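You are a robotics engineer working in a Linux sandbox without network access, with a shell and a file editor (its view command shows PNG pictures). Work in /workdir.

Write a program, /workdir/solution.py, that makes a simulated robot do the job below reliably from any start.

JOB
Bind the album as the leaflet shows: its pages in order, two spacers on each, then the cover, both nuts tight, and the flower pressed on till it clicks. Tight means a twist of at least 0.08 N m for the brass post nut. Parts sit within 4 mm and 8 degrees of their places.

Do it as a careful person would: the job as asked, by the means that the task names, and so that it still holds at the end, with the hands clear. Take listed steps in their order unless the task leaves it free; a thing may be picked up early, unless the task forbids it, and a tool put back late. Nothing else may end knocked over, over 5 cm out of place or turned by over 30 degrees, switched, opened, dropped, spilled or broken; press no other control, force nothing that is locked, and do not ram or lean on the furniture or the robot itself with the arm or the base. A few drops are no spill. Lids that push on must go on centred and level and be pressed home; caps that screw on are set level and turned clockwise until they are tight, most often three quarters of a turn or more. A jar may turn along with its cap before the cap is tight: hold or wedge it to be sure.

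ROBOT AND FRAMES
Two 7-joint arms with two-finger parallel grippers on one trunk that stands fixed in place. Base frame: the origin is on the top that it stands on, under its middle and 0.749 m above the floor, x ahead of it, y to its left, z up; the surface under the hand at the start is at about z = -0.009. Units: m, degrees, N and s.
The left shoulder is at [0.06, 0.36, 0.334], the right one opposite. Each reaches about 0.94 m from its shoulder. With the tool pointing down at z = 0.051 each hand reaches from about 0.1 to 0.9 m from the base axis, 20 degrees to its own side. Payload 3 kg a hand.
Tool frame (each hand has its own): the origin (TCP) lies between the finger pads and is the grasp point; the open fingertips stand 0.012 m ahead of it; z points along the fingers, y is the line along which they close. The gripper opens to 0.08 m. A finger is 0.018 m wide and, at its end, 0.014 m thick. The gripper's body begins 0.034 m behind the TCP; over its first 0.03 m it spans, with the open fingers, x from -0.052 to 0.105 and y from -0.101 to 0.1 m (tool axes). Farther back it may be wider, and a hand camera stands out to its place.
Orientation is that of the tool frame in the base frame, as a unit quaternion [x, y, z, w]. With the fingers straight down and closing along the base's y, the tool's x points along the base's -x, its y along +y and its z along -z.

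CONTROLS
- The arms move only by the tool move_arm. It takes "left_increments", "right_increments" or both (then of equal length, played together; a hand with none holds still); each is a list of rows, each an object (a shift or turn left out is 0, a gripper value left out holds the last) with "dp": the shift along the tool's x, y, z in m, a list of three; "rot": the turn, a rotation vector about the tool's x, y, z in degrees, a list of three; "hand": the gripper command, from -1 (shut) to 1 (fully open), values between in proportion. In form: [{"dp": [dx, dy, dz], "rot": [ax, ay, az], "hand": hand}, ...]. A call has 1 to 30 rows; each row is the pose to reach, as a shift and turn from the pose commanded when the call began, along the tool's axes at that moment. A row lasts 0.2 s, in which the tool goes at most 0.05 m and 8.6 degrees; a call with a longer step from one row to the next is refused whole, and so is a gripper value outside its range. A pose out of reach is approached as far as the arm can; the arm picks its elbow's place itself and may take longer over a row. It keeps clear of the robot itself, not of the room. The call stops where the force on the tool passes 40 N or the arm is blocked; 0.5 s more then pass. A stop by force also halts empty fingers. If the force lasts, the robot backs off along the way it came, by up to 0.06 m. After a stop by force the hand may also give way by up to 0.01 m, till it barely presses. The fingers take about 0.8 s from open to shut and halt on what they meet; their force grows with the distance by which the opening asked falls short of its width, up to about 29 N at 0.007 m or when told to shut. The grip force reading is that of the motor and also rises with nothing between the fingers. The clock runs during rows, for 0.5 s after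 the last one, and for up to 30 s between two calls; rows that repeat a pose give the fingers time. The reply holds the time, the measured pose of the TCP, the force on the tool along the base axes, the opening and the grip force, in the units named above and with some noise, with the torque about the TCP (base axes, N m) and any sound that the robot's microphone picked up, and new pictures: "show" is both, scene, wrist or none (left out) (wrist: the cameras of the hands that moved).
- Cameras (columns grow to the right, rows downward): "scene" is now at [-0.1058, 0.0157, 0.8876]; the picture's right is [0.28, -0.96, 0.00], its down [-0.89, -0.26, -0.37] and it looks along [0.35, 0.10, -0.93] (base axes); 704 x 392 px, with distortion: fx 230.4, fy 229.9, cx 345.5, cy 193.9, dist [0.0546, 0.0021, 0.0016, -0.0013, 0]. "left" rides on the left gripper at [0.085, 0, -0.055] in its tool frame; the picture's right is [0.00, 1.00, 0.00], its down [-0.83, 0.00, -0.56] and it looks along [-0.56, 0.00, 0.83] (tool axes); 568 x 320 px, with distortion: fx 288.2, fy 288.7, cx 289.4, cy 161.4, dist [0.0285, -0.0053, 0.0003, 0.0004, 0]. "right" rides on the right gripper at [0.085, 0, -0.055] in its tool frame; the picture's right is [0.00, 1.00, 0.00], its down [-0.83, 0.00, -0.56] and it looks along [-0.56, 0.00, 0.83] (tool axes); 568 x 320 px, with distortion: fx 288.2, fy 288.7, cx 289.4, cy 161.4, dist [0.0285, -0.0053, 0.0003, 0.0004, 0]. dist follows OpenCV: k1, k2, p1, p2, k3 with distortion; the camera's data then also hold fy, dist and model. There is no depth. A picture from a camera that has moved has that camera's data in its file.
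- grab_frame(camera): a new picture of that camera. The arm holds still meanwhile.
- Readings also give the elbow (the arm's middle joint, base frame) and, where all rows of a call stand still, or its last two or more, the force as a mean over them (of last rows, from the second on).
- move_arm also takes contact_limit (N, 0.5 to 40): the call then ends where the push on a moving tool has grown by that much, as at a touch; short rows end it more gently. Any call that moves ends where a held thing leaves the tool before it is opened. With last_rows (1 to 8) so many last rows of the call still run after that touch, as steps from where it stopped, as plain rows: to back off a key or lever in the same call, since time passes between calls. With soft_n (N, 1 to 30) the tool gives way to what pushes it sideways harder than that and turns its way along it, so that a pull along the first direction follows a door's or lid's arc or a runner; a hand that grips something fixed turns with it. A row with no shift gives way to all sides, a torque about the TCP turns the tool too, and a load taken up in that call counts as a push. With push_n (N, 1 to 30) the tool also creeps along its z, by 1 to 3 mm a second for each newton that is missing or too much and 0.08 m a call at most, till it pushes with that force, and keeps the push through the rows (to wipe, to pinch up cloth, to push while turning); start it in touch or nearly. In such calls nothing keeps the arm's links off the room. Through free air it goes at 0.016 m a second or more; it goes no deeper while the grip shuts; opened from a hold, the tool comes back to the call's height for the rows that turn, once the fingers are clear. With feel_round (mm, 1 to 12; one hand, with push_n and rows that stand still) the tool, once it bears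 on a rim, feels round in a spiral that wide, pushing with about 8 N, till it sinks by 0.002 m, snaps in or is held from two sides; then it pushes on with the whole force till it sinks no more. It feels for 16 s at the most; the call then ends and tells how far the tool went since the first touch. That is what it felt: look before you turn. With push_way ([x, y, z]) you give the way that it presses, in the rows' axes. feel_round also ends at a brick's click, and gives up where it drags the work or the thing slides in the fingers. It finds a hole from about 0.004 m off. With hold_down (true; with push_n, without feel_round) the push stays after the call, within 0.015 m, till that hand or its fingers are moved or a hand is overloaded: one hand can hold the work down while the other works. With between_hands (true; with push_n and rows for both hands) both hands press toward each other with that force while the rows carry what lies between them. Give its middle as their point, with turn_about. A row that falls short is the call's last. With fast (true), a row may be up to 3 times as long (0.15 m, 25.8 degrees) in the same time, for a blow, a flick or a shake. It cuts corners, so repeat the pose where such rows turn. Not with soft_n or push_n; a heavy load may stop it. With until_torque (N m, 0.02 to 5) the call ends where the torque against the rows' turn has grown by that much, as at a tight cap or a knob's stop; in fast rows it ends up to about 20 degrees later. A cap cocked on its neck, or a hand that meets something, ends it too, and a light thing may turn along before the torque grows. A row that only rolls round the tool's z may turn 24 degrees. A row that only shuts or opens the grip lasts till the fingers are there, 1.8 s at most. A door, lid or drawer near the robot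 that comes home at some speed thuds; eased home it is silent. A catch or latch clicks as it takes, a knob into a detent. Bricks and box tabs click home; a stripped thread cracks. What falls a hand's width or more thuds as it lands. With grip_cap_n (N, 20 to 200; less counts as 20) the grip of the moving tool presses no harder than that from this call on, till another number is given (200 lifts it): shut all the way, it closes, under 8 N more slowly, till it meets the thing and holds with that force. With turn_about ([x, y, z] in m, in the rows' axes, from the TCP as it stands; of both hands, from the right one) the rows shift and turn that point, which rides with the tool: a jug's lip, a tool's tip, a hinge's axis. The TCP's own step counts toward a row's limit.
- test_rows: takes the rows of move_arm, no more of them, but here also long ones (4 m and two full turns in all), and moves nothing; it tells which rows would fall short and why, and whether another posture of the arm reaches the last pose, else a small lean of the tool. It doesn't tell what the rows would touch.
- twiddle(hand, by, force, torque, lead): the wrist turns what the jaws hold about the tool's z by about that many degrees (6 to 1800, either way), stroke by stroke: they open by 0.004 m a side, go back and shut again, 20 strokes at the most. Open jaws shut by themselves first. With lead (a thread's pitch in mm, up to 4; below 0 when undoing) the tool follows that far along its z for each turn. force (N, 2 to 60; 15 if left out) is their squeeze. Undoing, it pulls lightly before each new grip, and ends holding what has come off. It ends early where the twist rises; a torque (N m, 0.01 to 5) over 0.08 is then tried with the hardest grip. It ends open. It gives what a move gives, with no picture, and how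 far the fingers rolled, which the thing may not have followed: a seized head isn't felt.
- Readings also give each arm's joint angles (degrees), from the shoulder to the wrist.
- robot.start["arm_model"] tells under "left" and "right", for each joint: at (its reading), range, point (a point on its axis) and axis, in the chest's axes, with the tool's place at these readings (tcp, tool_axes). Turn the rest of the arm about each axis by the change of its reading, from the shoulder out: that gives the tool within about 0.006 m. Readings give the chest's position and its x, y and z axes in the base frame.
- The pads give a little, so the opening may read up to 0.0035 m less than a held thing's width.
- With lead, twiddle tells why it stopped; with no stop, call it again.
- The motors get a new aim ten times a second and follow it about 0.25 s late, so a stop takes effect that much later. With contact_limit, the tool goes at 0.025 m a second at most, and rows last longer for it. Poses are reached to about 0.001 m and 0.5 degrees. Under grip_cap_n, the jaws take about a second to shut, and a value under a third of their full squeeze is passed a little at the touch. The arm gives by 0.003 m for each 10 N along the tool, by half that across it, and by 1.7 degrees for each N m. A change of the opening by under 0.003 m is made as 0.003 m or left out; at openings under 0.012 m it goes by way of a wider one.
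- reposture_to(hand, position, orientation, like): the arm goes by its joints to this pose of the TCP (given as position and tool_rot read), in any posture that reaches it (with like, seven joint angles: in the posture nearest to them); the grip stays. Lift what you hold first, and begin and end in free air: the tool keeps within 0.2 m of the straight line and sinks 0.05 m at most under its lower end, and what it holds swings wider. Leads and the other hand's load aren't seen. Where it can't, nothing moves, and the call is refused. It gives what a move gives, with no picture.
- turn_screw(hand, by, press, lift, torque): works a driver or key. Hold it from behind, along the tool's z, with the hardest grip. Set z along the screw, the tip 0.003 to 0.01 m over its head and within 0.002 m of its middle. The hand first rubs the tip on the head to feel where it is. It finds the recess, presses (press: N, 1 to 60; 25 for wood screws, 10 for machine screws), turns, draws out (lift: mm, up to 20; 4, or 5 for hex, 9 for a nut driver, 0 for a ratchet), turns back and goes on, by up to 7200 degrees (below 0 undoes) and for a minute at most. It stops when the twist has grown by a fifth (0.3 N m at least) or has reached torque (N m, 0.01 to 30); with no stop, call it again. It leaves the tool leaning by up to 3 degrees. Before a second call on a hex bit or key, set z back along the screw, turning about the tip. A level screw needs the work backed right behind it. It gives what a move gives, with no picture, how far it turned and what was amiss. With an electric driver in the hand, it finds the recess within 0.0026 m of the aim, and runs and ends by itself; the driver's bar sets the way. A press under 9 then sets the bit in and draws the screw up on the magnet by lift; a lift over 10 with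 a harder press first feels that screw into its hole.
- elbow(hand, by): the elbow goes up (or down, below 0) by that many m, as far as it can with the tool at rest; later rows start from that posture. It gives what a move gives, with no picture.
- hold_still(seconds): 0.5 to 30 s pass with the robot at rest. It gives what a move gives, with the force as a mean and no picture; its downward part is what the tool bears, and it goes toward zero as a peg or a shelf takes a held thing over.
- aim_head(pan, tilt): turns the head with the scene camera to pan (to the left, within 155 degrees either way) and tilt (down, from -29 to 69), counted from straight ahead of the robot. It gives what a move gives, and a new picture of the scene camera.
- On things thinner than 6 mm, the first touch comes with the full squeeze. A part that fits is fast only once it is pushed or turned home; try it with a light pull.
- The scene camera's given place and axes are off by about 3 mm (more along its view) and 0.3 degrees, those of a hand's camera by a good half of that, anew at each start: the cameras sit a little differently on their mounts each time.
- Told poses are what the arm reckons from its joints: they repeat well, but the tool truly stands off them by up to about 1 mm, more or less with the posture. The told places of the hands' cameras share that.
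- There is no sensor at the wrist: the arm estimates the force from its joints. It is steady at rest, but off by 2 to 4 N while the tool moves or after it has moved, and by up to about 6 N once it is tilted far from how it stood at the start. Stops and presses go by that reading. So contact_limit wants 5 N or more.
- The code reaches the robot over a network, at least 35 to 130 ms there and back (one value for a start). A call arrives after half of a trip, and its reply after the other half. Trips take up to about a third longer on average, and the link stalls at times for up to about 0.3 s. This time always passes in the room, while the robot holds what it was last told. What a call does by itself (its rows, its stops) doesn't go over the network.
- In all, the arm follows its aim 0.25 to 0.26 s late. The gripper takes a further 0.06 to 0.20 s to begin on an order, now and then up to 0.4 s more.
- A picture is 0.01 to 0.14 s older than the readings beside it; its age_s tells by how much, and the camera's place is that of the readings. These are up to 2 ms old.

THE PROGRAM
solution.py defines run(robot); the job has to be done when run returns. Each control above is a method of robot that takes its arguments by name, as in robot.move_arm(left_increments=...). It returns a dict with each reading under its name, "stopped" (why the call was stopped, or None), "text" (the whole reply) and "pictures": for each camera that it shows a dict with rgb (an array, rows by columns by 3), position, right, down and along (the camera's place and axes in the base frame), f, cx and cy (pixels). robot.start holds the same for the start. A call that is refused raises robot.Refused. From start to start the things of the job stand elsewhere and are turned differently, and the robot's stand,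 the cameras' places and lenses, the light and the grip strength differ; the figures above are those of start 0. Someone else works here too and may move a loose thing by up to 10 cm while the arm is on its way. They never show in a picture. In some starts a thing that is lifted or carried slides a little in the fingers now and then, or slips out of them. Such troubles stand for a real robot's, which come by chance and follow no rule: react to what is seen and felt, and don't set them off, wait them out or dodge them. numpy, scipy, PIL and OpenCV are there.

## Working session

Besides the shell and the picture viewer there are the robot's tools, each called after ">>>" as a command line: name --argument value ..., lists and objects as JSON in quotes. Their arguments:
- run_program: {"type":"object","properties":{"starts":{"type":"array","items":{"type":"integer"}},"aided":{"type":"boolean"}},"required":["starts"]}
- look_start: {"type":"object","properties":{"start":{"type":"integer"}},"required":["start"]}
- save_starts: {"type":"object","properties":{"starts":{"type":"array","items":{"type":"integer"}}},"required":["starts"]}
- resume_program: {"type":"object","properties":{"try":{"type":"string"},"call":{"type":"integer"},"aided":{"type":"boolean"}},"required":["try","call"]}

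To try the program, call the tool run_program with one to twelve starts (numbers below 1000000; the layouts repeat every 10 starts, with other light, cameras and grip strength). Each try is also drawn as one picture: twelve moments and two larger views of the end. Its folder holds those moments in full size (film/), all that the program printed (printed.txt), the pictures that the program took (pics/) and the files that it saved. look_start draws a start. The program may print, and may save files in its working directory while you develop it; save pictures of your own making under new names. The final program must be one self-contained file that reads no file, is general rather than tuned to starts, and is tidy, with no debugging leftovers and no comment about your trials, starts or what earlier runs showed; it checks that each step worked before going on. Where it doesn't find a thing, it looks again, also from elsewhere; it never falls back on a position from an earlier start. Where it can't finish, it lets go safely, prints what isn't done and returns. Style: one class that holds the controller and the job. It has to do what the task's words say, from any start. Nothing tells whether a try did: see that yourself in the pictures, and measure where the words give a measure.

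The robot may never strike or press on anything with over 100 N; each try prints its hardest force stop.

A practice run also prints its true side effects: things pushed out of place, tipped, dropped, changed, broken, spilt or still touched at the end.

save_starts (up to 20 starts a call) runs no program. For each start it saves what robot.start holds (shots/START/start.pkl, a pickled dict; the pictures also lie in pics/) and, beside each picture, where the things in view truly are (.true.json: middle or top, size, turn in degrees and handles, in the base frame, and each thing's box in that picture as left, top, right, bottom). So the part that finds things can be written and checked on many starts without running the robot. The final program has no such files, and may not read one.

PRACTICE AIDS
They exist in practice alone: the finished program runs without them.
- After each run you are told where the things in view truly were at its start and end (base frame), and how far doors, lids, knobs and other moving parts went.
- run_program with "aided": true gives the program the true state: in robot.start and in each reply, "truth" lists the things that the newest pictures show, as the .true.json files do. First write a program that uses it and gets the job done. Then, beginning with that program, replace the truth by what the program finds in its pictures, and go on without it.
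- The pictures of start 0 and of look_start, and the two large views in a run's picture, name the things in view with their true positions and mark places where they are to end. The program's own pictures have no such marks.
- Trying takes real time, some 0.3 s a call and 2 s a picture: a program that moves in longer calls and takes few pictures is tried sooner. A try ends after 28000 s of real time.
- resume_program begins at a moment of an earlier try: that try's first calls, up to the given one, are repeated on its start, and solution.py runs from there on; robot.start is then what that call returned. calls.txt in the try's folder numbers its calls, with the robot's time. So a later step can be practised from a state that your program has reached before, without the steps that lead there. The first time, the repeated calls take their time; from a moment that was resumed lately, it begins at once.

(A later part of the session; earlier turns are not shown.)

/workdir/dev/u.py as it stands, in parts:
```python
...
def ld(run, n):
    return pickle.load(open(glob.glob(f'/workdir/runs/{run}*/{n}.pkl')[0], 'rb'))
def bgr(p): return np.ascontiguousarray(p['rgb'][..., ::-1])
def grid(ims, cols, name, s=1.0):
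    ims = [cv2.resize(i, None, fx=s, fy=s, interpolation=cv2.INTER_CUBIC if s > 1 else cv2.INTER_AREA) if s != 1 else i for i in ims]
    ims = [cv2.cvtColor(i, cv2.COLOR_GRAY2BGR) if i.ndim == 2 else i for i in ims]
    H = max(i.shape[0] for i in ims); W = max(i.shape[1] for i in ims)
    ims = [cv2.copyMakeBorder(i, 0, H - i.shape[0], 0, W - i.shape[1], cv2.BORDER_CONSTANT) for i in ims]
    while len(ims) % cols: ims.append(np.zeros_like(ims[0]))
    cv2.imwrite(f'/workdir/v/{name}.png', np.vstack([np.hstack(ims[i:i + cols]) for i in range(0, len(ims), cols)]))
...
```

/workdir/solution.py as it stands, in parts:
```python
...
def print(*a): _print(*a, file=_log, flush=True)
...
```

View /workdir/v/a.png

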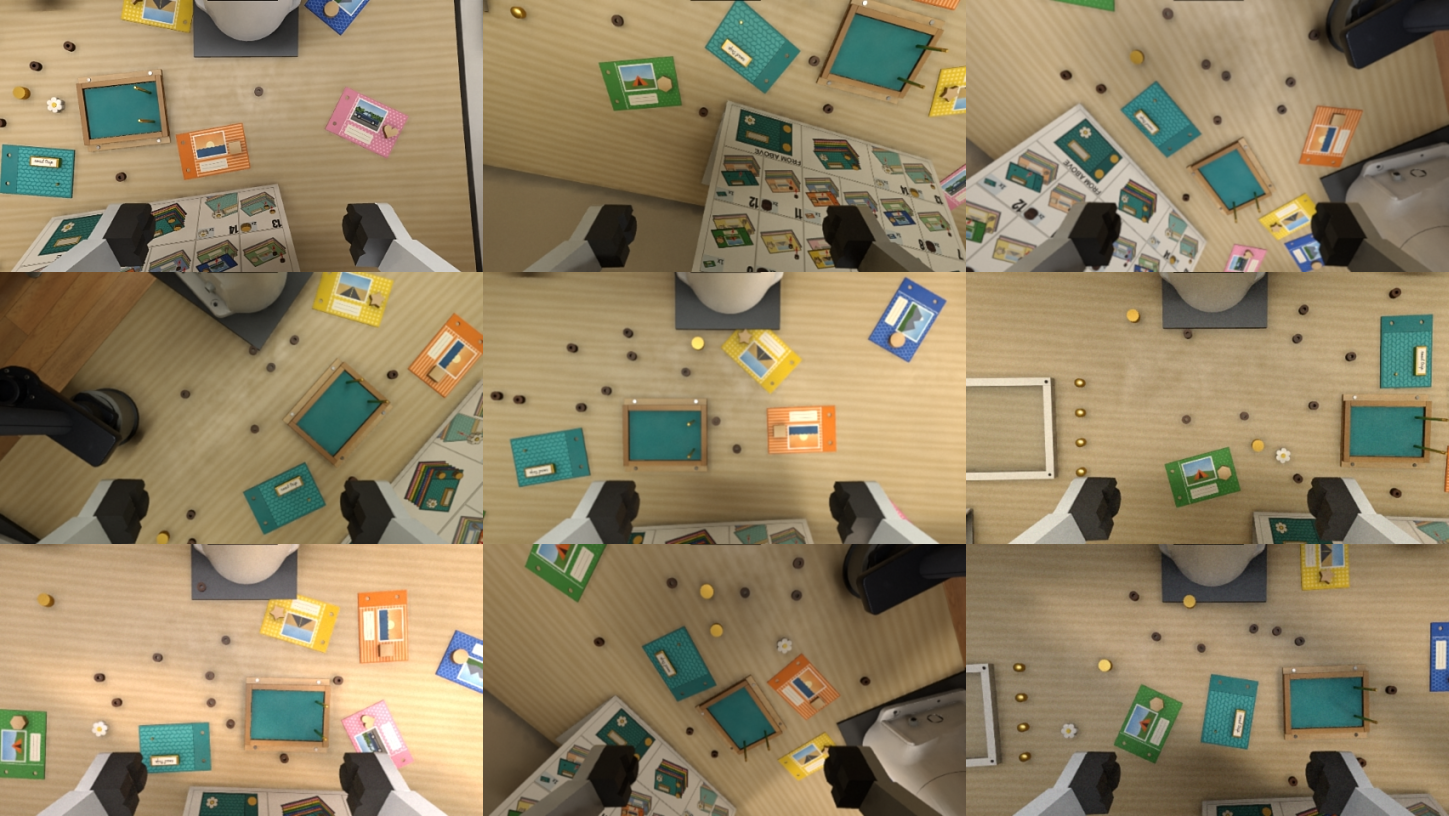

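```bash
cd /workdir && ls -la . dev runs | head -100 && cat dev/u.py dev/kin.py dev/base.py
```

```text
.:
total 44
drwxr-xr-x  8 agent agent 4096 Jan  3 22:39 .
drwxr-xr-x 22 root  root  4096 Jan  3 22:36 ..
drwxr-xr-x  2 agent agent 4096 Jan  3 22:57 dev
drwxr-xr-x  2 agent agent 4096 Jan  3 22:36 pics
drwxr-xr-x 26 agent agent 4096 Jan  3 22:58 runs
drwxr-xr-x 22 agent agent 4096 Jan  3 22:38 shots
-rw-r--r--  1 agent agent 9533 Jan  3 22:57 solution.py
drwxr-xr-x  3 agent agent 4096 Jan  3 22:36 start0
drwxr-xr-x  2 agent agent 4096 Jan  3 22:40 v

dev:
total 76
drwxr-xr-x 2 agent agent  4096 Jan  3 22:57 .
drwxr-xr-x 8 agent agent  4096 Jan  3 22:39 ..
-rw-r--r-- 1 agent agent  3581 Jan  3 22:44 base.py
-rw-r--r-- 1 agent agent  4482 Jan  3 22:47 kin.py
-rw-r--r-- 1 agent agent  2421 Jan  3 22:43 plan_view.py
-rw-r--r-- 1 agent agent 42207 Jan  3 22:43 truth.pkl
-rw-r--r-- 1 agent agent  2195 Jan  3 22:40 u.py

runs:
total 104
drwxr-xr-x 26 agent agent 4096 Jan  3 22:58 .
drwxr-xr-x  8 agent agent 4096 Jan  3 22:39 ..
drwxr-xr-x  4 agent agent 4096 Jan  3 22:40 002_start1
drwxr-xr-x  4 agent agent 4096 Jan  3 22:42 003_start0
drwxr-xr-x  4 agent agent 4096 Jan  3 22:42 003_start1
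drwxr-xr-x  4 agent agent 4096 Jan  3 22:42 003_start2
drwxr-xr-x  4 agent agent 4096 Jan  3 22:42 003_start3
drwxr-xr-x  4 agent agent 4096 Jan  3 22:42 003_start4
drwxr-xr-x  4 agent agent 4096 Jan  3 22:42 003_start5
drwxr-xr-x  4 agent agent 4096 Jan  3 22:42 003_start6
drwxr-xr-x  4 agent agent 4096 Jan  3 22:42 003_start7
drwxr-xr-x  4 agent agent 4096 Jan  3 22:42 003_start8
drwxr-xr-x  4 agent agent 4096 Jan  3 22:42 003_start9
drwxr-xr-x  4 agent agent 4096 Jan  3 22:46 004_start5
drwxr-xr-x  4 agent agent 4096 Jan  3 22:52 005_start5
drwxr-xr-x  4 agent agent 4096 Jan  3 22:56 006_start1
drwxr-xr-x  4 agent agent 4096 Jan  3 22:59 007_start10
drwxr-xr-x  4 agent agent 4096 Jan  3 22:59 007_start11
drwxr-xr-x  4 agent agent 4096 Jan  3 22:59 007_start12
drwxr-xr-x  4 agent agent 4096 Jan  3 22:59 007_start13
drwxr-xr-x  4 agent agent 4096 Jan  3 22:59 007_start14
drwxr-xr-x  4 agent agent 4096 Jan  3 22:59 007_start15
drwxr-xr-x  4 agent agent 4096 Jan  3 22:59 007_start16
drwxr-xr-x  4 agent agent 4096 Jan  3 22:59 007_start17
drwxr-xr-x  4 agent agent 4096 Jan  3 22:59 007_start18
drwxr-xr-x  4 agent agent 4096 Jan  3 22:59 007_start19
import pickle, numpy as np, cv2, json, glob
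def ld(run, n):
    return pickle.load(open(glob.glob(f'/workdir/runs/{run}*/{n}.pkl')[0], 'rb'))
def bgr(p): return np.ascontiguousarray(p['rgb'][..., ::-1])
def grid(ims, cols, name, s=1.0):
    ims = [cv2.resize(i, None, fx=s, fy=s, interpolation=cv2.INTER_CUBIC if s > 1 else cv2.INTER_AREA) if s != 1 else i for i in ims]
    ims = [cv2.cvtColor(i, cv2.COLOR_GRAY2BGR) if i.ndim == 2 else i for i in ims]
    H = max(i.shape[0] for i in ims); W = max(i.shape[1] for i in ims)
    ims = [cv2.copyMakeBorder(i, 0, H - i.shape[0], 0, W - i.shape[1], cv2.BORDER_CONSTANT) for i in ims]
    while len(ims) % cols: ims.append(np.zeros_like(ims[0]))
    cv2.imwrite(f'/workdir/v/{name}.png', np.vstack([np.hstack(ims[i:i + cols]) for i in range(0, len(ims), cols)]))
def proj(p, X):
    X = np.asarray(X, float) - p['position']
    z = X @ p['along']; x = X @ p['right'] / z; y = X @ p['down'] / z
    k1, k2, p1, p2, k3 = p['dist']; r2 = x * x + y * y
    g = 1 + k1 * r2 + k2 * r2 ** 2 + k3 * r2 ** 3
    return np.stack([p['f'] * (x * g + 2 * p1 * x * y + p2 * (r2 + 2 * x * x)) + p['cx'], p['fy'] * (y * g + p1 * (r2 + 2 * y * y) + 2 * p2 * x * y) + p['cy']], -1)
def ray(p, uv):
    K = np.array([[p['f'], 0, p['cx']], [0, p['fy'], p['cy']], [0, 0, 1]])
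    q = cv2.undistortPoints(np.array(uv, float).reshape(-1, 1, 2), K, np.array(p['dist'], float)).reshape(-1, 2)
    return q[:, :1] * p['right'] + q[:, 1:] * p['down'] + p['along']
def onz(p, uv, z):
    d = ray(p, uv); return p['position'] + d * ((z - p['position'][2]) / d[:, 2:])
def ortho(p, c, yaw, w, h, res):
    a = np.radians(yaw); ex = np.array([np.cos(a), np.sin(a), 0]); ey = np.array([-np.sin(a), np.cos(a), 0])
    u = np.arange(-w / 2, w / 2 + 1e-9, res); v = -np.arange(-h / 2, h / 2 + 1e-9, res)
    X = np.array(c) + u[None, :, None] * ex + v[:, None, None] * ey
    m = proj(p, X).astype(np.float32)
    return cv2.remap(bgr(p), m[..., 0], m[..., 1], cv2.INTER_CUBIC)
def loadpic(path):
    d = json.load(open(path[:-4] + '.json'))
    d = {k: (np.array(v) if isinstance(v, list) else v) for k, v in d.items()}
    d['rgb'] = cv2.imread(path)[..., ::-1].copy()
    return d
import numpy as np
from scipy.spatial.transform import Rotation as Rot
HANDS = ('left', 'right')
FOOT = {'left': np.array([0.06, 0.36, 0.0]), 'right': np.array([0.06, -0.36, 0.0])}
SIGNS = {'left': np.ones(7), 'right': np.ones(7)}
MIRROR = {'left': np.diag([1, -1, 1.0]), 'right': np.eye(3)}
COLUMN = np.array([0, 0, 0.334])
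UPPER = np.array([0.0825, 0, 0.316]); FORE = np.array([-0.0825, 0, 0.384]); WRIST = np.array([-0.088, 0, 0.207])
_L = np.array([[-164.0, 164.0], [-99.0, 99.0], [-164.0, 164.0], [6.0, 174.0], [-164.0, 164.0], [-33.0, 179.0], [-209.0, 119.0]])
LIM = {h: np.sort(_L * SIGNS[h][:, None], 1) for h in HANDS}
BALLS = np.array(
    [(0, 0, 0, .01, .072), (0, 0, 0, .055, .066), (0, 0, 0, .1, .06), (0, -.09, .03, .02, .065), (0, -.09, -.03, .02, .065), (0, -.06, 0, .07, .06),
     (1, 0, 0, -.19, .057), (1, 0, 0, -.15, .057), (1, 0, -.015, -.115, .057), (1, 0, -.05, -.06, .052), (1, 0, -.075, 0, .056), (1, 0, -.025, 0, .057),
     (2, 0, .025, 0, .057), (2, 0, .075, 0, .056), (2, 0, .05, .06, .052), (2, 0, .012, .12, .057), (2, 0, 0, .17, .057),
     (3, 0, 0, .216, .057), (3, .015, .015, .256, .052), (3, .0825, .06, .316, .052), (3, .0825, .02, .316, .052),
     (4, 0, -.02, 0, .052), (4, 0, -.06, 0, .052), (4, -.0825, 0, .095, .056), (4, -.07, -.015, .06, .052),
     (5, 0, 0, -.22, .054), (5, 0, .05, -.18, .04), (5, 0, .075, -.13, .032), (5, 0, .085, -.085, .034), (5, 0, .09, -.045, .037),
     (5, 0, .08, 0, .05), (5, 0, .035, 0, .05), (5, 0, -.005, 0, .05),
     (6, -.088, 0, -.035, .047), (6, -.088, 0, .01, .047),
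     (7, 0, 0, -.16, .046), (7, 0, 0, -.13, .046)]
    + [(7, 0, y, z, r) for y in (-.077, -.04, 0, .04, .077) for z, r in ((-.058, .025), (-.088, .028))]
    + [(7, .09, 0, -.064, .025), (7, .06, 0, -.09, .015), (7, -.028, 0, -.065, .026), (7, 0, -.065, -.125, .028), (7, 0, 0, 0, .015)])
LINK = BALLS[:, 0].astype(int); RAD = BALLS[:, 4]
def rz(a):
    a = np.radians(a); c, s, o = np.cos(a), np.sin(a), np.zeros(np.shape(a))
    return np.stack([c, -s, o, s, c, o, o, o, o + 1], -1).reshape(np.shape(a) + (3, 3))
def ry(a):
    a = np.radians(a); c, s, o = np.cos(a), np.sin(a), np.zeros(np.shape(a))
    return np.stack([c, o, s, o, o + 1, o, -s, o, c], -1).reshape(np.shape(a) + (3, 3))
def links(h, q):
    q = np.atleast_2d(q); n = len(q)
    R1 = rz(q[:, 0]); R2 = R1 @ ry(q[:, 1]); R3 = R2 @ rz(q[:, 2]); R4 = R3 @ ry(q[:, 3]); R5 = R4 @ rz(q[:, 4]); R6 = R5 @ ry(q[:, 5]); R7 = R6 @ rz(q[:, 6])
    M = MIRROR[h]; F = np.tile(FOOT['right'], (n, 1)); S = F + COLUMN; E = S + R3 @ UPPER; W = E + R4 @ FORE
    return np.stack([F, S, S, S, E, W, W, W + R6 @ WRIST], 1) @ M, M @ np.stack([rz(np.zeros(n)), R1, R2, R3, R4, R5, R6, R7], 1) @ M
def fk(h, q):
    P, R = links(h, q); return P[0, 7], R[0, 7]
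def balls(h, q):
    P, R = links(h, q)
    return P[:, LINK] + np.einsum('nkij,kj->nki', R[:, LINK], BALLS[:, 1:4] @ MIRROR[h])
PI, PJ = np.nonzero((LINK[:, None] <= 2) & (LINK[None] >= 5) | (LINK[:, None] == 5) & (LINK[None] == 7) & (BALLS[None, :, 3] > -.1))
def selfgap(h, q):
    B = balls(h, q); d = np.linalg.norm(B[:, PI] - B[:, PJ], axis=2) - RAD[PI] - RAD[PJ]
    k = d.argmin(1)
    return d.min(1), PI[k], PJ[k]
def ik(h, p, R, step=2.0):
    L = LIM[h]; M = MIRROR[h]; p = M @ p; R = M @ R @ M
    q7 = np.arange(L[6, 0] + 1, L[6, 1], step)
    R6 = R @ rz(-q7); v = p - R6 @ WRIST - FOOT['right'] - COLUMN
    a, b = np.linalg.norm(UPPER), np.linalg.norm(FORE)
    out = []
    with np.errstate(invalid='ignore'):
        q4 = np.degrees(np.arccos(((v * v).sum(1) - a * a - b * b) / (2 * a * b)) + np.arctan2(UPPER[0], UPPER[2]) - np.arctan2(FORE[0], FORE[2]))
        v4 = ry(-q4) @ UPPER + FORE; v6 = np.einsum('nji,nj->ni', R6, v)
        for s in (1, -1):
            q6 = np.degrees(s * np.arccos(v4[:, 2] / np.hypot(v6[:, 0], v6[:, 2])) - np.arctan2(v6[:, 0], v6[:, 2]))
            q6 = (q6 + 90) % 360 - 90
            u = np.einsum('nij,nj->ni', ry(q6), v6)
            q5 = (np.degrees(np.arctan2(0, v4[:, 0]) - np.arctan2(u[:, 1], u[:, 0])) + 180) % 360 - 180
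            R3 = R6 @ ry(-q6) @ rz(-q5) @ ry(-q4)
            for t in (1, -1):
                q1 = np.degrees(np.arctan2(t * R3[:, 1, 2], t * R3[:, 0, 2])); q2 = t * np.degrees(np.arccos(R3[:, 2, 2]))
                q3 = np.degrees(np.arctan2(t * R3[:, 2, 1], -t * R3[:, 2, 0]))
                out.append(np.stack([q1, q2, q3, q4, q5, q6, q7], 1))
    q = np.concatenate(out)
    return q[((q > L[:, 0]) & (q < L[:, 1])).all(1)]
import numpy as np, cv2, pickle, json
from scipy.spatial.transform import Rotation as Rot

_log = open('log.txt', 'w')
_print = print
def print(*a): _print(*a, file=_log, flush=True)
np.set_printoptions(suppress=True, linewidth=200)
DOWN = Rot.from_quat([0, 1, 0, 0])
def down(yaw, pitch=0.0):
    return Rot.from_euler('z', yaw, degrees=True) * DOWN * Rot.from_euler('y', pitch, degrees=True)

class Base:
    def __init__(self, robot):
        self.robot = robot
        self.last = robot.start
        self.cmd = {h: (np.array(self.last[h + '_position']), Rot.from_quat(self.last[h + '_tool_rot'])) for h in ('left', 'right')}
        self.n = 0
    def pose(self, h):
        return np.array(self.last[h + '_position']), Rot.from_quat(self.last[h + '_tool_rot'])
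    def go(self, h, p=None, R=None, hand=None, step=0.045, turn=8.0, hold=0, **kw):
        p0, R0 = self.cmd[h]
        p = p0 if p is None else np.array(p, float)
        R = R0 if R is None else R
        rv = (R0.inv() * R).as_rotvec(degrees=True)
        n = int(max(1, np.ceil(np.linalg.norm(p - p0) / step), np.ceil(np.linalg.norm(rv) / turn)))
        if n + hold > 30:
            self.go(h, (p + p0) / 2, R0 * Rot.from_rotvec(rv / 2, degrees=True), hand, step, turn, **kw)
            if self.last['stopped']: return self.last
            return self.go(h, p, R, hand, step, turn, hold, **kw)
        d = R0.inv().apply(p - p0)
        rows = []
        for i in list(range(1, n + 1)) + [n] * hold:
            r = {'dp': (d * i / n).tolist(), 'rot': (rv * i / n).tolist()}
            if hand is not None: r['hand'] = hand
            rows.append(r)
        self.last = self.robot.move_arm(**{h + '_increments': rows}, **kw)
        self.cmd[h] = (p, R)
        q, Q = self.pose(h)
        print('go', h, np.round(p, 4), 'err', np.round((q - p) * 1000, 1), np.round((R.inv() * Q).as_rotvec(degrees=True), 2), 'F', self.last[h + '_force'], 'gap', self.last[h + '_finger_gap'], self.last[h + '_grasp_force'], 'q', self.last[h + '_joint angles'], 't', self.last['time'], self.last['stopped'])
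        if self.last['stopped'] or np.linalg.norm(q - p) > 0.004:
            print(self.last['text'])
            self.cmd[h] = (q, Q)
        return self.last
    def snap(self, cam, name):
        r = self.robot.grab_frame(camera=cam)
        pic = r['pictures'][cam]
        pickle.dump({'pic': pic, 'truth': r.get('truth'), 'r': {k: v for k, v in r.items() if k not in ('pictures',)}, 'last': {k: v for k, v in self.last.items() if k not in ('pictures',)}}, open(f'{name}.pkl', 'wb'))
        return r

    def q(self, h):
        return np.array(self.last[h + '_joint angles']) * SIGNS[h]
    def joints(self, h, q):
        p, R = fk(h, q)
        try:
            self.last = self.robot.reposture_to(hand=h, position=p.tolist(), orientation=Rot.from_matrix(R).as_quat().tolist(), like=[float(x) for x in q * SIGNS[h]])
        except self.robot.Refused as e:
            print('refused', h, np.round(q), e); return False
        self.cmd[h] = (p, Rot.from_matrix(R)) if not self.last['stopped'] else self.pose(h)
        print('joints', h, np.round(q, 1), self.q(h), np.round(p, 3), np.round((self.pose(h)[0] - p) * 1000, 1), self.last['time'], self.last['stopped'])
        return not self.last['stopped']
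    def jp(self, h, p, R, like=None):
        Q = ik(h, np.array(p, float), R.as_matrix(), 1.0)
        Q = Q[((Q > LIM[h][:, 0] + 2) & (Q < LIM[h][:, 1] - 2)).all(1)]
        c = np.abs(Q[:, [2, 4]]).sum(1) if like is None else np.abs(Q - like).sum(1)
        return self.joints(h, Q[c.argmin()])
```

```bash
cd /workdir && tail -60 solution.py; python3 -c "
import pickle
T=pickle.load(open('dev/truth.pkl','rb'))
for t in T[1]: print(t)
"
```

```text
    P, R = links(h, q)
    return P[:, LINK] + np.einsum('nkij,kj->nki', R[:, LINK], BALLS[:, 1:4] @ MIRROR[h])
PI, PJ = np.nonzero((LINK[:, None] <= 2) & (LINK[None] >= 5) | (LINK[:, None] == 5) & (LINK[None] == 7) & (BALLS[None, :, 3] > -.1))
def selfgap(h, q):
    B = balls(h, q); d = np.linalg.norm(B[:, PI] - B[:, PJ], axis=2) - RAD[PI] - RAD[PJ]
    k = d.argmin(1)
    return d.min(1), PI[k], PJ[k]
def ik(h, p, R, step=2.0):
    L = LIM[h]; M = MIRROR[h]; p = M @ p; R = M @ R @ M
    q7 = np.arange(L[6, 0] + 1, L[6, 1], step)
    R6 = R @ rz(-q7); v = p - R6 @ WRIST - FOOT['right'] - COLUMN
    a, b = np.linalg.norm(UPPER), np.linalg.norm(FORE)
    out = []
    with np.errstate(invalid='ignore'):
        q4 = np.degrees(np.arccos(((v * v).sum(1) - a * a - b * b) / (2 * a * b)) + np.arctan2(UPPER[0], UPPER[2]) - np.arctan2(FORE[0], FORE[2]))
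        v4 = ry(-q4) @ UPPER + FORE; v6 = np.einsum('nji,nj->ni', R6, v)
        for s in (1, -1):
            q6 = np.degrees(s * np.arccos(v4[:, 2] / np.hypot(v6[:, 0], v6[:, 2])) - np.arctan2(v6[:, 0], v6[:, 2]))
            q6 = (q6 + 90) % 360 - 90
            u = np.einsum('nij,nj->ni', ry(q6), v6)
            q5 = (np.degrees(np.arctan2(0, v4[:, 0]) - np.arctan2(u[:, 1], u[:, 0])) + 180) % 360 - 180
            R3 = R6 @ ry(-q6) @ rz(-q5) @ ry(-q4)
            for t in (1, -1):
                q1 = np.degrees(np.arctan2(t * R3[:, 1, 2], t * R3[:, 0, 2])); q2 = t * np.degrees(np.arccos(R3[:, 2, 2]))
                q3 = np.degrees(np.arctan2(t * R3[:, 2, 1], -t * R3[:, 2, 0]))
                out.append(np.stack([q1, q2, q3, q4, q5, q6, q7], 1))
    q = np.concatenate(out)
    return q[((q > L[:, 0]) & (q < L[:, 1])).all(1)]

def run(robot):
    b = Base(robot)
    for h in HANDS:
        p, R = b.cmd[h]
        b.go(h, [p[0], p[1], max(p[2], 0.33)])
        b.go(h, [min(p[0], 0.44), p[1], 0.36])
    def ring(h, az, r, z, lean):
        az = az * MIRROR[h][1, 1]
        return b.jp(h, FOOT[h] + rz(az) @ [r, 0, z], down(az, lean))
    for h in HANDS: ring(h, 0, 0.36, 0.38, 0)
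    for h in HANDS: ring(h, -60, 0.36, 0.38, 0)
    robot.aim_head(pan=0, tilt=66)
    b.snap('scene', 'scene0')
    for h in HANDS:
        for k, (az, r, z, lean) in enumerate([(-45, .35, .36, 8), (10, .35, .36, 8), (60, .35, .36, 8), (55, .27, .36, 32), (0, .27, .36, 32), (-60, .27, .36, 32)]):
            ring(h, az, r, z, lean); b.snap(h, f'{h}{k}')
        ring(h, -60, 0.36, 0.38, 0)
    h = 'left'
    b.jp(h, [0.35, 0.1, 0.3], down(-90))
    rng = np.random.default_rng(0)
    for k in range(3):
        p = np.array([0.33, 0.0, 0.2]) + rng.uniform(-.02, .02, 3)
        b.go(h, p, step=0.01); e = [(b.pose(h)[0] - p) * 1000]
        b.go(h); e.append((b.pose(h)[0] - p) * 1000)
        b.go(h, hold=8); e.append((b.pose(h)[0] - p) * 1000)
        for i in range(4):
            b.go(h, b.cmd[h][0] + p - b.pose(h)[0]); e.append((b.pose(h)[0] - p) * 1000)
        for i in range(3):
            p = p - [0, 0, 0.005]
            b.go(h, b.cmd[h][0] - [0, 0, 0.005], step=0.002); e.append((b.pose(h)[0] - p) * 1000)
        print('SERVO', ' '.join(str(x.round(1).tolist()).replace(' ', '') for x in e))
{'name': 'pink album page', 'centre': [0.557, 0.224, 0.003], 'size': [0.126, 0.086, 0.01], 'yaw': 154.0, 'tilt': 0, 'foot_top_z': [-0.002, 0.008]}
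{'name': 'yellow album page', 'centre': [0.369, 0.123, 0.003], 'size': [0.126, 0.086, 0.01], 'yaw': -73.0, 'tilt': 0, 'foot_top_z': [-0.002, 0.008]}
{'name': 'green album page', 'centre': [0.463, -0.444, 0.003], 'size': [0.126, 0.086, 0.01], 'yaw': 105.0, 'tilt': 0, 'foot_top_z': [-0.002, 0.008]}
{'name': 'brown spacer', 'centre': [0.493, -0.331, 0.002], 'size': [0.016, 0.015, 0.008], 'yaw': -4.0, 'tilt': 0, 'foot_top_z': [-0.002, 0.006]}
{'name': 'blue album page', 'centre': [0.282, 0.328, 0.003], 'size': [0.126, 0.086, 0.01], 'yaw': -62.0, 'tilt': 0, 'foot_top_z': [-0.002, 0.008]}
{'name': 'orange album page', 'centre': [0.2, -0.021, 0.003], 'size': [0.126, 0.086, 0.01], 'yaw': -2.0, 'tilt': 0, 'foot_top_z': [-0.002, 0.008]}
{'name': 'teal front cover', 'centre': [0.371, -0.266, 0.003], 'size': [0.13, 0.09, 0.011], 'yaw': -116.0, 'tilt': 0, 'foot_top_z': [-0.002, 0.009]}
{'name': 'brass post nut', 'centre': [0.242, -0.31, 0.003], 'size': [0.022, 0.022, 0.011], 'yaw': 106.0, 'tilt': 0, 'foot_top_z': [-0.002, 0.009]}
{'name': 'brass post nut', 'centre': [0.165, -0.1, 0.003], 'size': [0.022, 0.022, 0.011], 'yaw': -136.0, 'tilt': 0, 'foot_top_z': [-0.002, 0.009]}
{'name': 'white flower', 'centre': [0.272, -0.464, 0.002], 'size': [0.025, 0.025, 0.009], 'yaw': -106.0, 'tilt': 0, 'foot_top_z': [-0.002, 0.007]}
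{'name': 'pink ink refill', 'centre': [0.167, 0.755, 0.028], 'size': [0.022, 0.022, 0.06], 'yaw': -99.0, 'tilt': 0, 'foot_top_z': [-0.002, 0.058]}
{'name': 'yellow dauber', 'centre': [0.106, 0.759, 0.024], 'size': [0.028, 0.028, 0.052], 'yaw': -94.0, 'tilt': 0, 'foot_top_z': [-0.002, 0.05]}
{'name': 'yellow ink refill', 'centre': [0.163, 0.691, 0.028], 'size': [0.022, 0.022, 0.06], 'yaw': -94.0, 'tilt': 0, 'foot_top_z': [-0.002, 0.058]}
{'name': 'blue dauber', 'centre': [0.102, 0.696, 0.024], 'size': [0.028, 0.028, 0.052], 'yaw': -89.0, 'tilt': 0, 'foot_top_z': [-0.002, 0.05]}
{'name': 'blue ink refill', 'centre': [0.159, 0.628, 0.028], 'size': [0.022, 0.022, 0.06], 'yaw': -89.0, 'tilt': 0, 'foot_top_z': [-0.002, 0.058]}
{'name': 'pink dauber', 'centre': [0.098, 0.632, 0.024], 'size': [0.028, 0.028, 0.052], 'yaw': -99.0, 'tilt': 0, 'foot_top_z': [-0.002, 0.05]}
{'name': 'brown spacer', 'centre': [0.251, 0.052, 0.002], 'size': [0.016, 0.015, 0.008], 'yaw': -9.0, 'tilt': 0, 'foot_top_z': [-0.002, 0.006]}
{'name': 'brown spacer', 'centre': [0.205, -0.224, 0.002], 'size': [0.016, 0.015, 0.008], 'yaw': 19.0, 'tilt': 0, 'foot_top_z': [-0.002, 0.006]}
{'name': 'brown spacer', 'centre': [0.446, -0.11, 0.002], 'size': [0.016, 0.015, 0.008], 'yaw': 9.0, 'tilt': 0, 'foot_top_z': [-0.002, 0.006]}
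{'name': 'brown spacer', 'centre': [0.278, -0.198, 0.002], 'size': [0.016, 0.015, 0.008], 'yaw': -152.0, 'tilt': 0, 'foot_top_z': [-0.002, 0.006]}
{'name': 'brown spacer', 'centre': [0.37, -0.162, 0.002], 'size': [0.016, 0.015, 0.008], 'yaw': -33.0, 'tilt': 0, 'foot_top_z': [-0.002, 0.006]}
{'name': 'brown spacer', 'centre': [0.245, -0.415, 0.002], 'size': [0.016, 0.015, 0.008], 'yaw': 70.0, 'tilt': 0, 'foot_top_z': [-0.002, 0.006]}
{'name': 'brown spacer', 'centre': [0.208, -0.471, 0.002], 'size': [0.016, 0.015, 0.008], 'yaw': -105.0, 'tilt': 0, 'foot_top_z': [-0.002, 0.006]}
{'name': 'brown spacer', 'centre': [0.368, -0.482, 0.002], 'size': [0.016, 0.015, 0.008], 'yaw': -176.0, 'tilt': 0, 'foot_top_z': [-0.002, 0.006]}
{'name': 'brown spacer', 'centre': [0.211, -0.52, 0.002], 'size': [0.016, 0.015, 0.008], 'yaw': 23.0, 'tilt': 0, 'foot_top_z': [-0.002, 0.006]}
{'name': 'oak ink caddy', 'centre': [0.285, 0.684, 0.009], 'size': [0.17, 0.158, 0.022], 'yaw': -94.0, 'tilt': 0, 'foot_top_z': [-0.002, 0.02]}
{'name': 'teal back board', 'centre': [0.343, -0.066, 0.035], 'size': [0.13, 0.09, 0.063], 'yaw': -94.0, 'tilt': 0, 'foot_top_z': [0.004, 0.066]}
{'name': 'album leaflet', 'centre': [0.582, -0.094, 0.13], 'size': [0.42, 0.193, 0.265], 'yaw': -97.0, 'tilt': 0, 'foot_top_z': [-0.002, 0.263], 'box': [315, 90, 428, 171]}
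{'name': 'brown spacer', 'centre': [0.445, -0.11, 0.002], 'size': [0.016, 0.015, 0.008], 'yaw': 9.0, 'tilt': 0, 'foot_top_z': [-0.002, 0.006], 'box': [369, 167, 374, 172]}
{'name': 'blue album page', 'centre': [0.283, 0.328, 0.003], 'size': [0.126, 0.086, 0.01], 'yaw': -62.0, 'tilt': 0, 'foot_top_z': [-0.002, 0.009], 'box': [204, 201, 255, 243]}
{'name': 'teal front cover', 'centre': [0.37, -0.267, 0.004], 'size': [0.13, 0.09, 0.011], 'yaw': -116.0, 'tilt': 0, 'foot_top_z': [-0.002, 0.009], 'box': [398, 170, 446, 207]}
{'name': 'album leaflet', 'centre': [0.582, -0.095, 0.131], 'size': [0.42, 0.193, 0.265], 'yaw': -97.0, 'tilt': 0, 'foot_top_z': [-0.002, 0.264], 'box': [296, 61, 445, 163]}
```

```bash
cd /workdir/dev && python3 -c "
from u import *
ims=[bgr(ld('007_start11',n)['pic']) for n in ['left0','left1','left2','left3','left4','left5','right0','right1','right2','right3','right4','right5']]
grid(ims,3,'a')
grid([bgr(ld('007_start1%d'%i,'scene0')['pic']) for i in range(10)],2,'b')
"; cat plan_view.py
```

```text
from u import *
T=pickle.load(open('truth.pkl','rb'))
for s in range(10):
    d={(t['name'],tuple(t['centre'][:2])):t for t in T[s]}
    for k in (s,s+10):
        for t in json.load(open(f'../shots/{k}/pics/000_scene.true.json'))['things']:
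            d.setdefault((t['name'],tuple(t['centre'][:2])),t)
    T[s]=list(d.values())
pickle.dump(T,open('truth.pkl','wb'))
col={'pink':(180,120,255),'yellow':(0,220,255),'green':(0,160,0),'blue':(255,60,0),'orange':(0,120,255),'teal':(150,150,0),'brown':(30,50,100),'brass':(0,170,200),'white':(160,160,160)}
ims=[]
S=300
def px(x,y): return (int((0.95-y)*S),int((0.75-x)*S))
for s in range(10):
    im=np.full((int(0.9*S),int(1.7*S),3),255,np.uint8)
    for y in (.36,-.36):
        cv2.circle(im,px(.06,y),int(.08*S),(0,0,0),1); cv2.circle(im,px(.06,y),int(.26*S),(200,200,200),1); cv2.circle(im,px(.06,y),int(.78*S),(200,200,255),1)
    cv2.circle(im,px(0,0),int(.055*S),(0,0,0),1)
    B=[t for t in T[s] if 'back board' in t['name']]; L=[t for t in T[s] if t['name']=='album leaflet'][0]
    hard=[]
    for t in T[s]:
        a=np.radians(t['yaw']); R=np.array([[np.cos(a),-np.sin(a)],[np.sin(a),np.cos(a)]]); c=np.array(t['centre'][:2])
        P=[c+R@(np.array(t['size'][:2])*k/2) for k in ((1,1),(1,-1),(-1,-1),(-1,1))]
        cv2.polylines(im,[np.array([px(*p) for p in P])],True,col.get(t['name'].split()[0],(0,0,0)),2)
        g=c
        if 'page' in t['name']: g=c+R@[.045,0]; cv2.circle(im,px(*g),4,(0,0,0),-1)
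        r=[np.linalg.norm(g-[.06,y]) for y in (.36,-.36)]
        if min(r)<.27 and any(w in t['name'] for w in ('page','spacer','nut','flower','cover')): hard.append((t['name'].split()[-1][:3],round(min(r),3),round(max(r),2)))
    cv2.putText(im,str(s),(5,20),0,.7,(0,0,0),2)
    ims.append(im)
    print(s,' '.join(f'{a}:{b}/{c}' for a,b,c in hard))
    if B:
        B=B[0]; a=np.radians(B['yaw']); R=np.array([[np.cos(a),-np.sin(a)],[np.sin(a),np.cos(a)]])
        print('   ',[(t['name'][:12],np.round(R.T@(np.array(t['centre'][:2])-B['centre'][:2]),3).tolist(),t['yaw']-B['yaw']) for t in T[s] if 'leaflet' in t['name'] or t['name'] in ('oak ink caddy','blue ink refill','white glazed frame','teal shadow case')])
        X=np.array([R.T@(np.array(t['centre'][:2])-B['centre'][:2]) for t in T[s] if any(w in t['name'] for w in ('page','spacer','nut','flower','cover'))]); print('    range',X.min(0).round(3),X.max(0).round(3))
grid(ims,3,'a')
```

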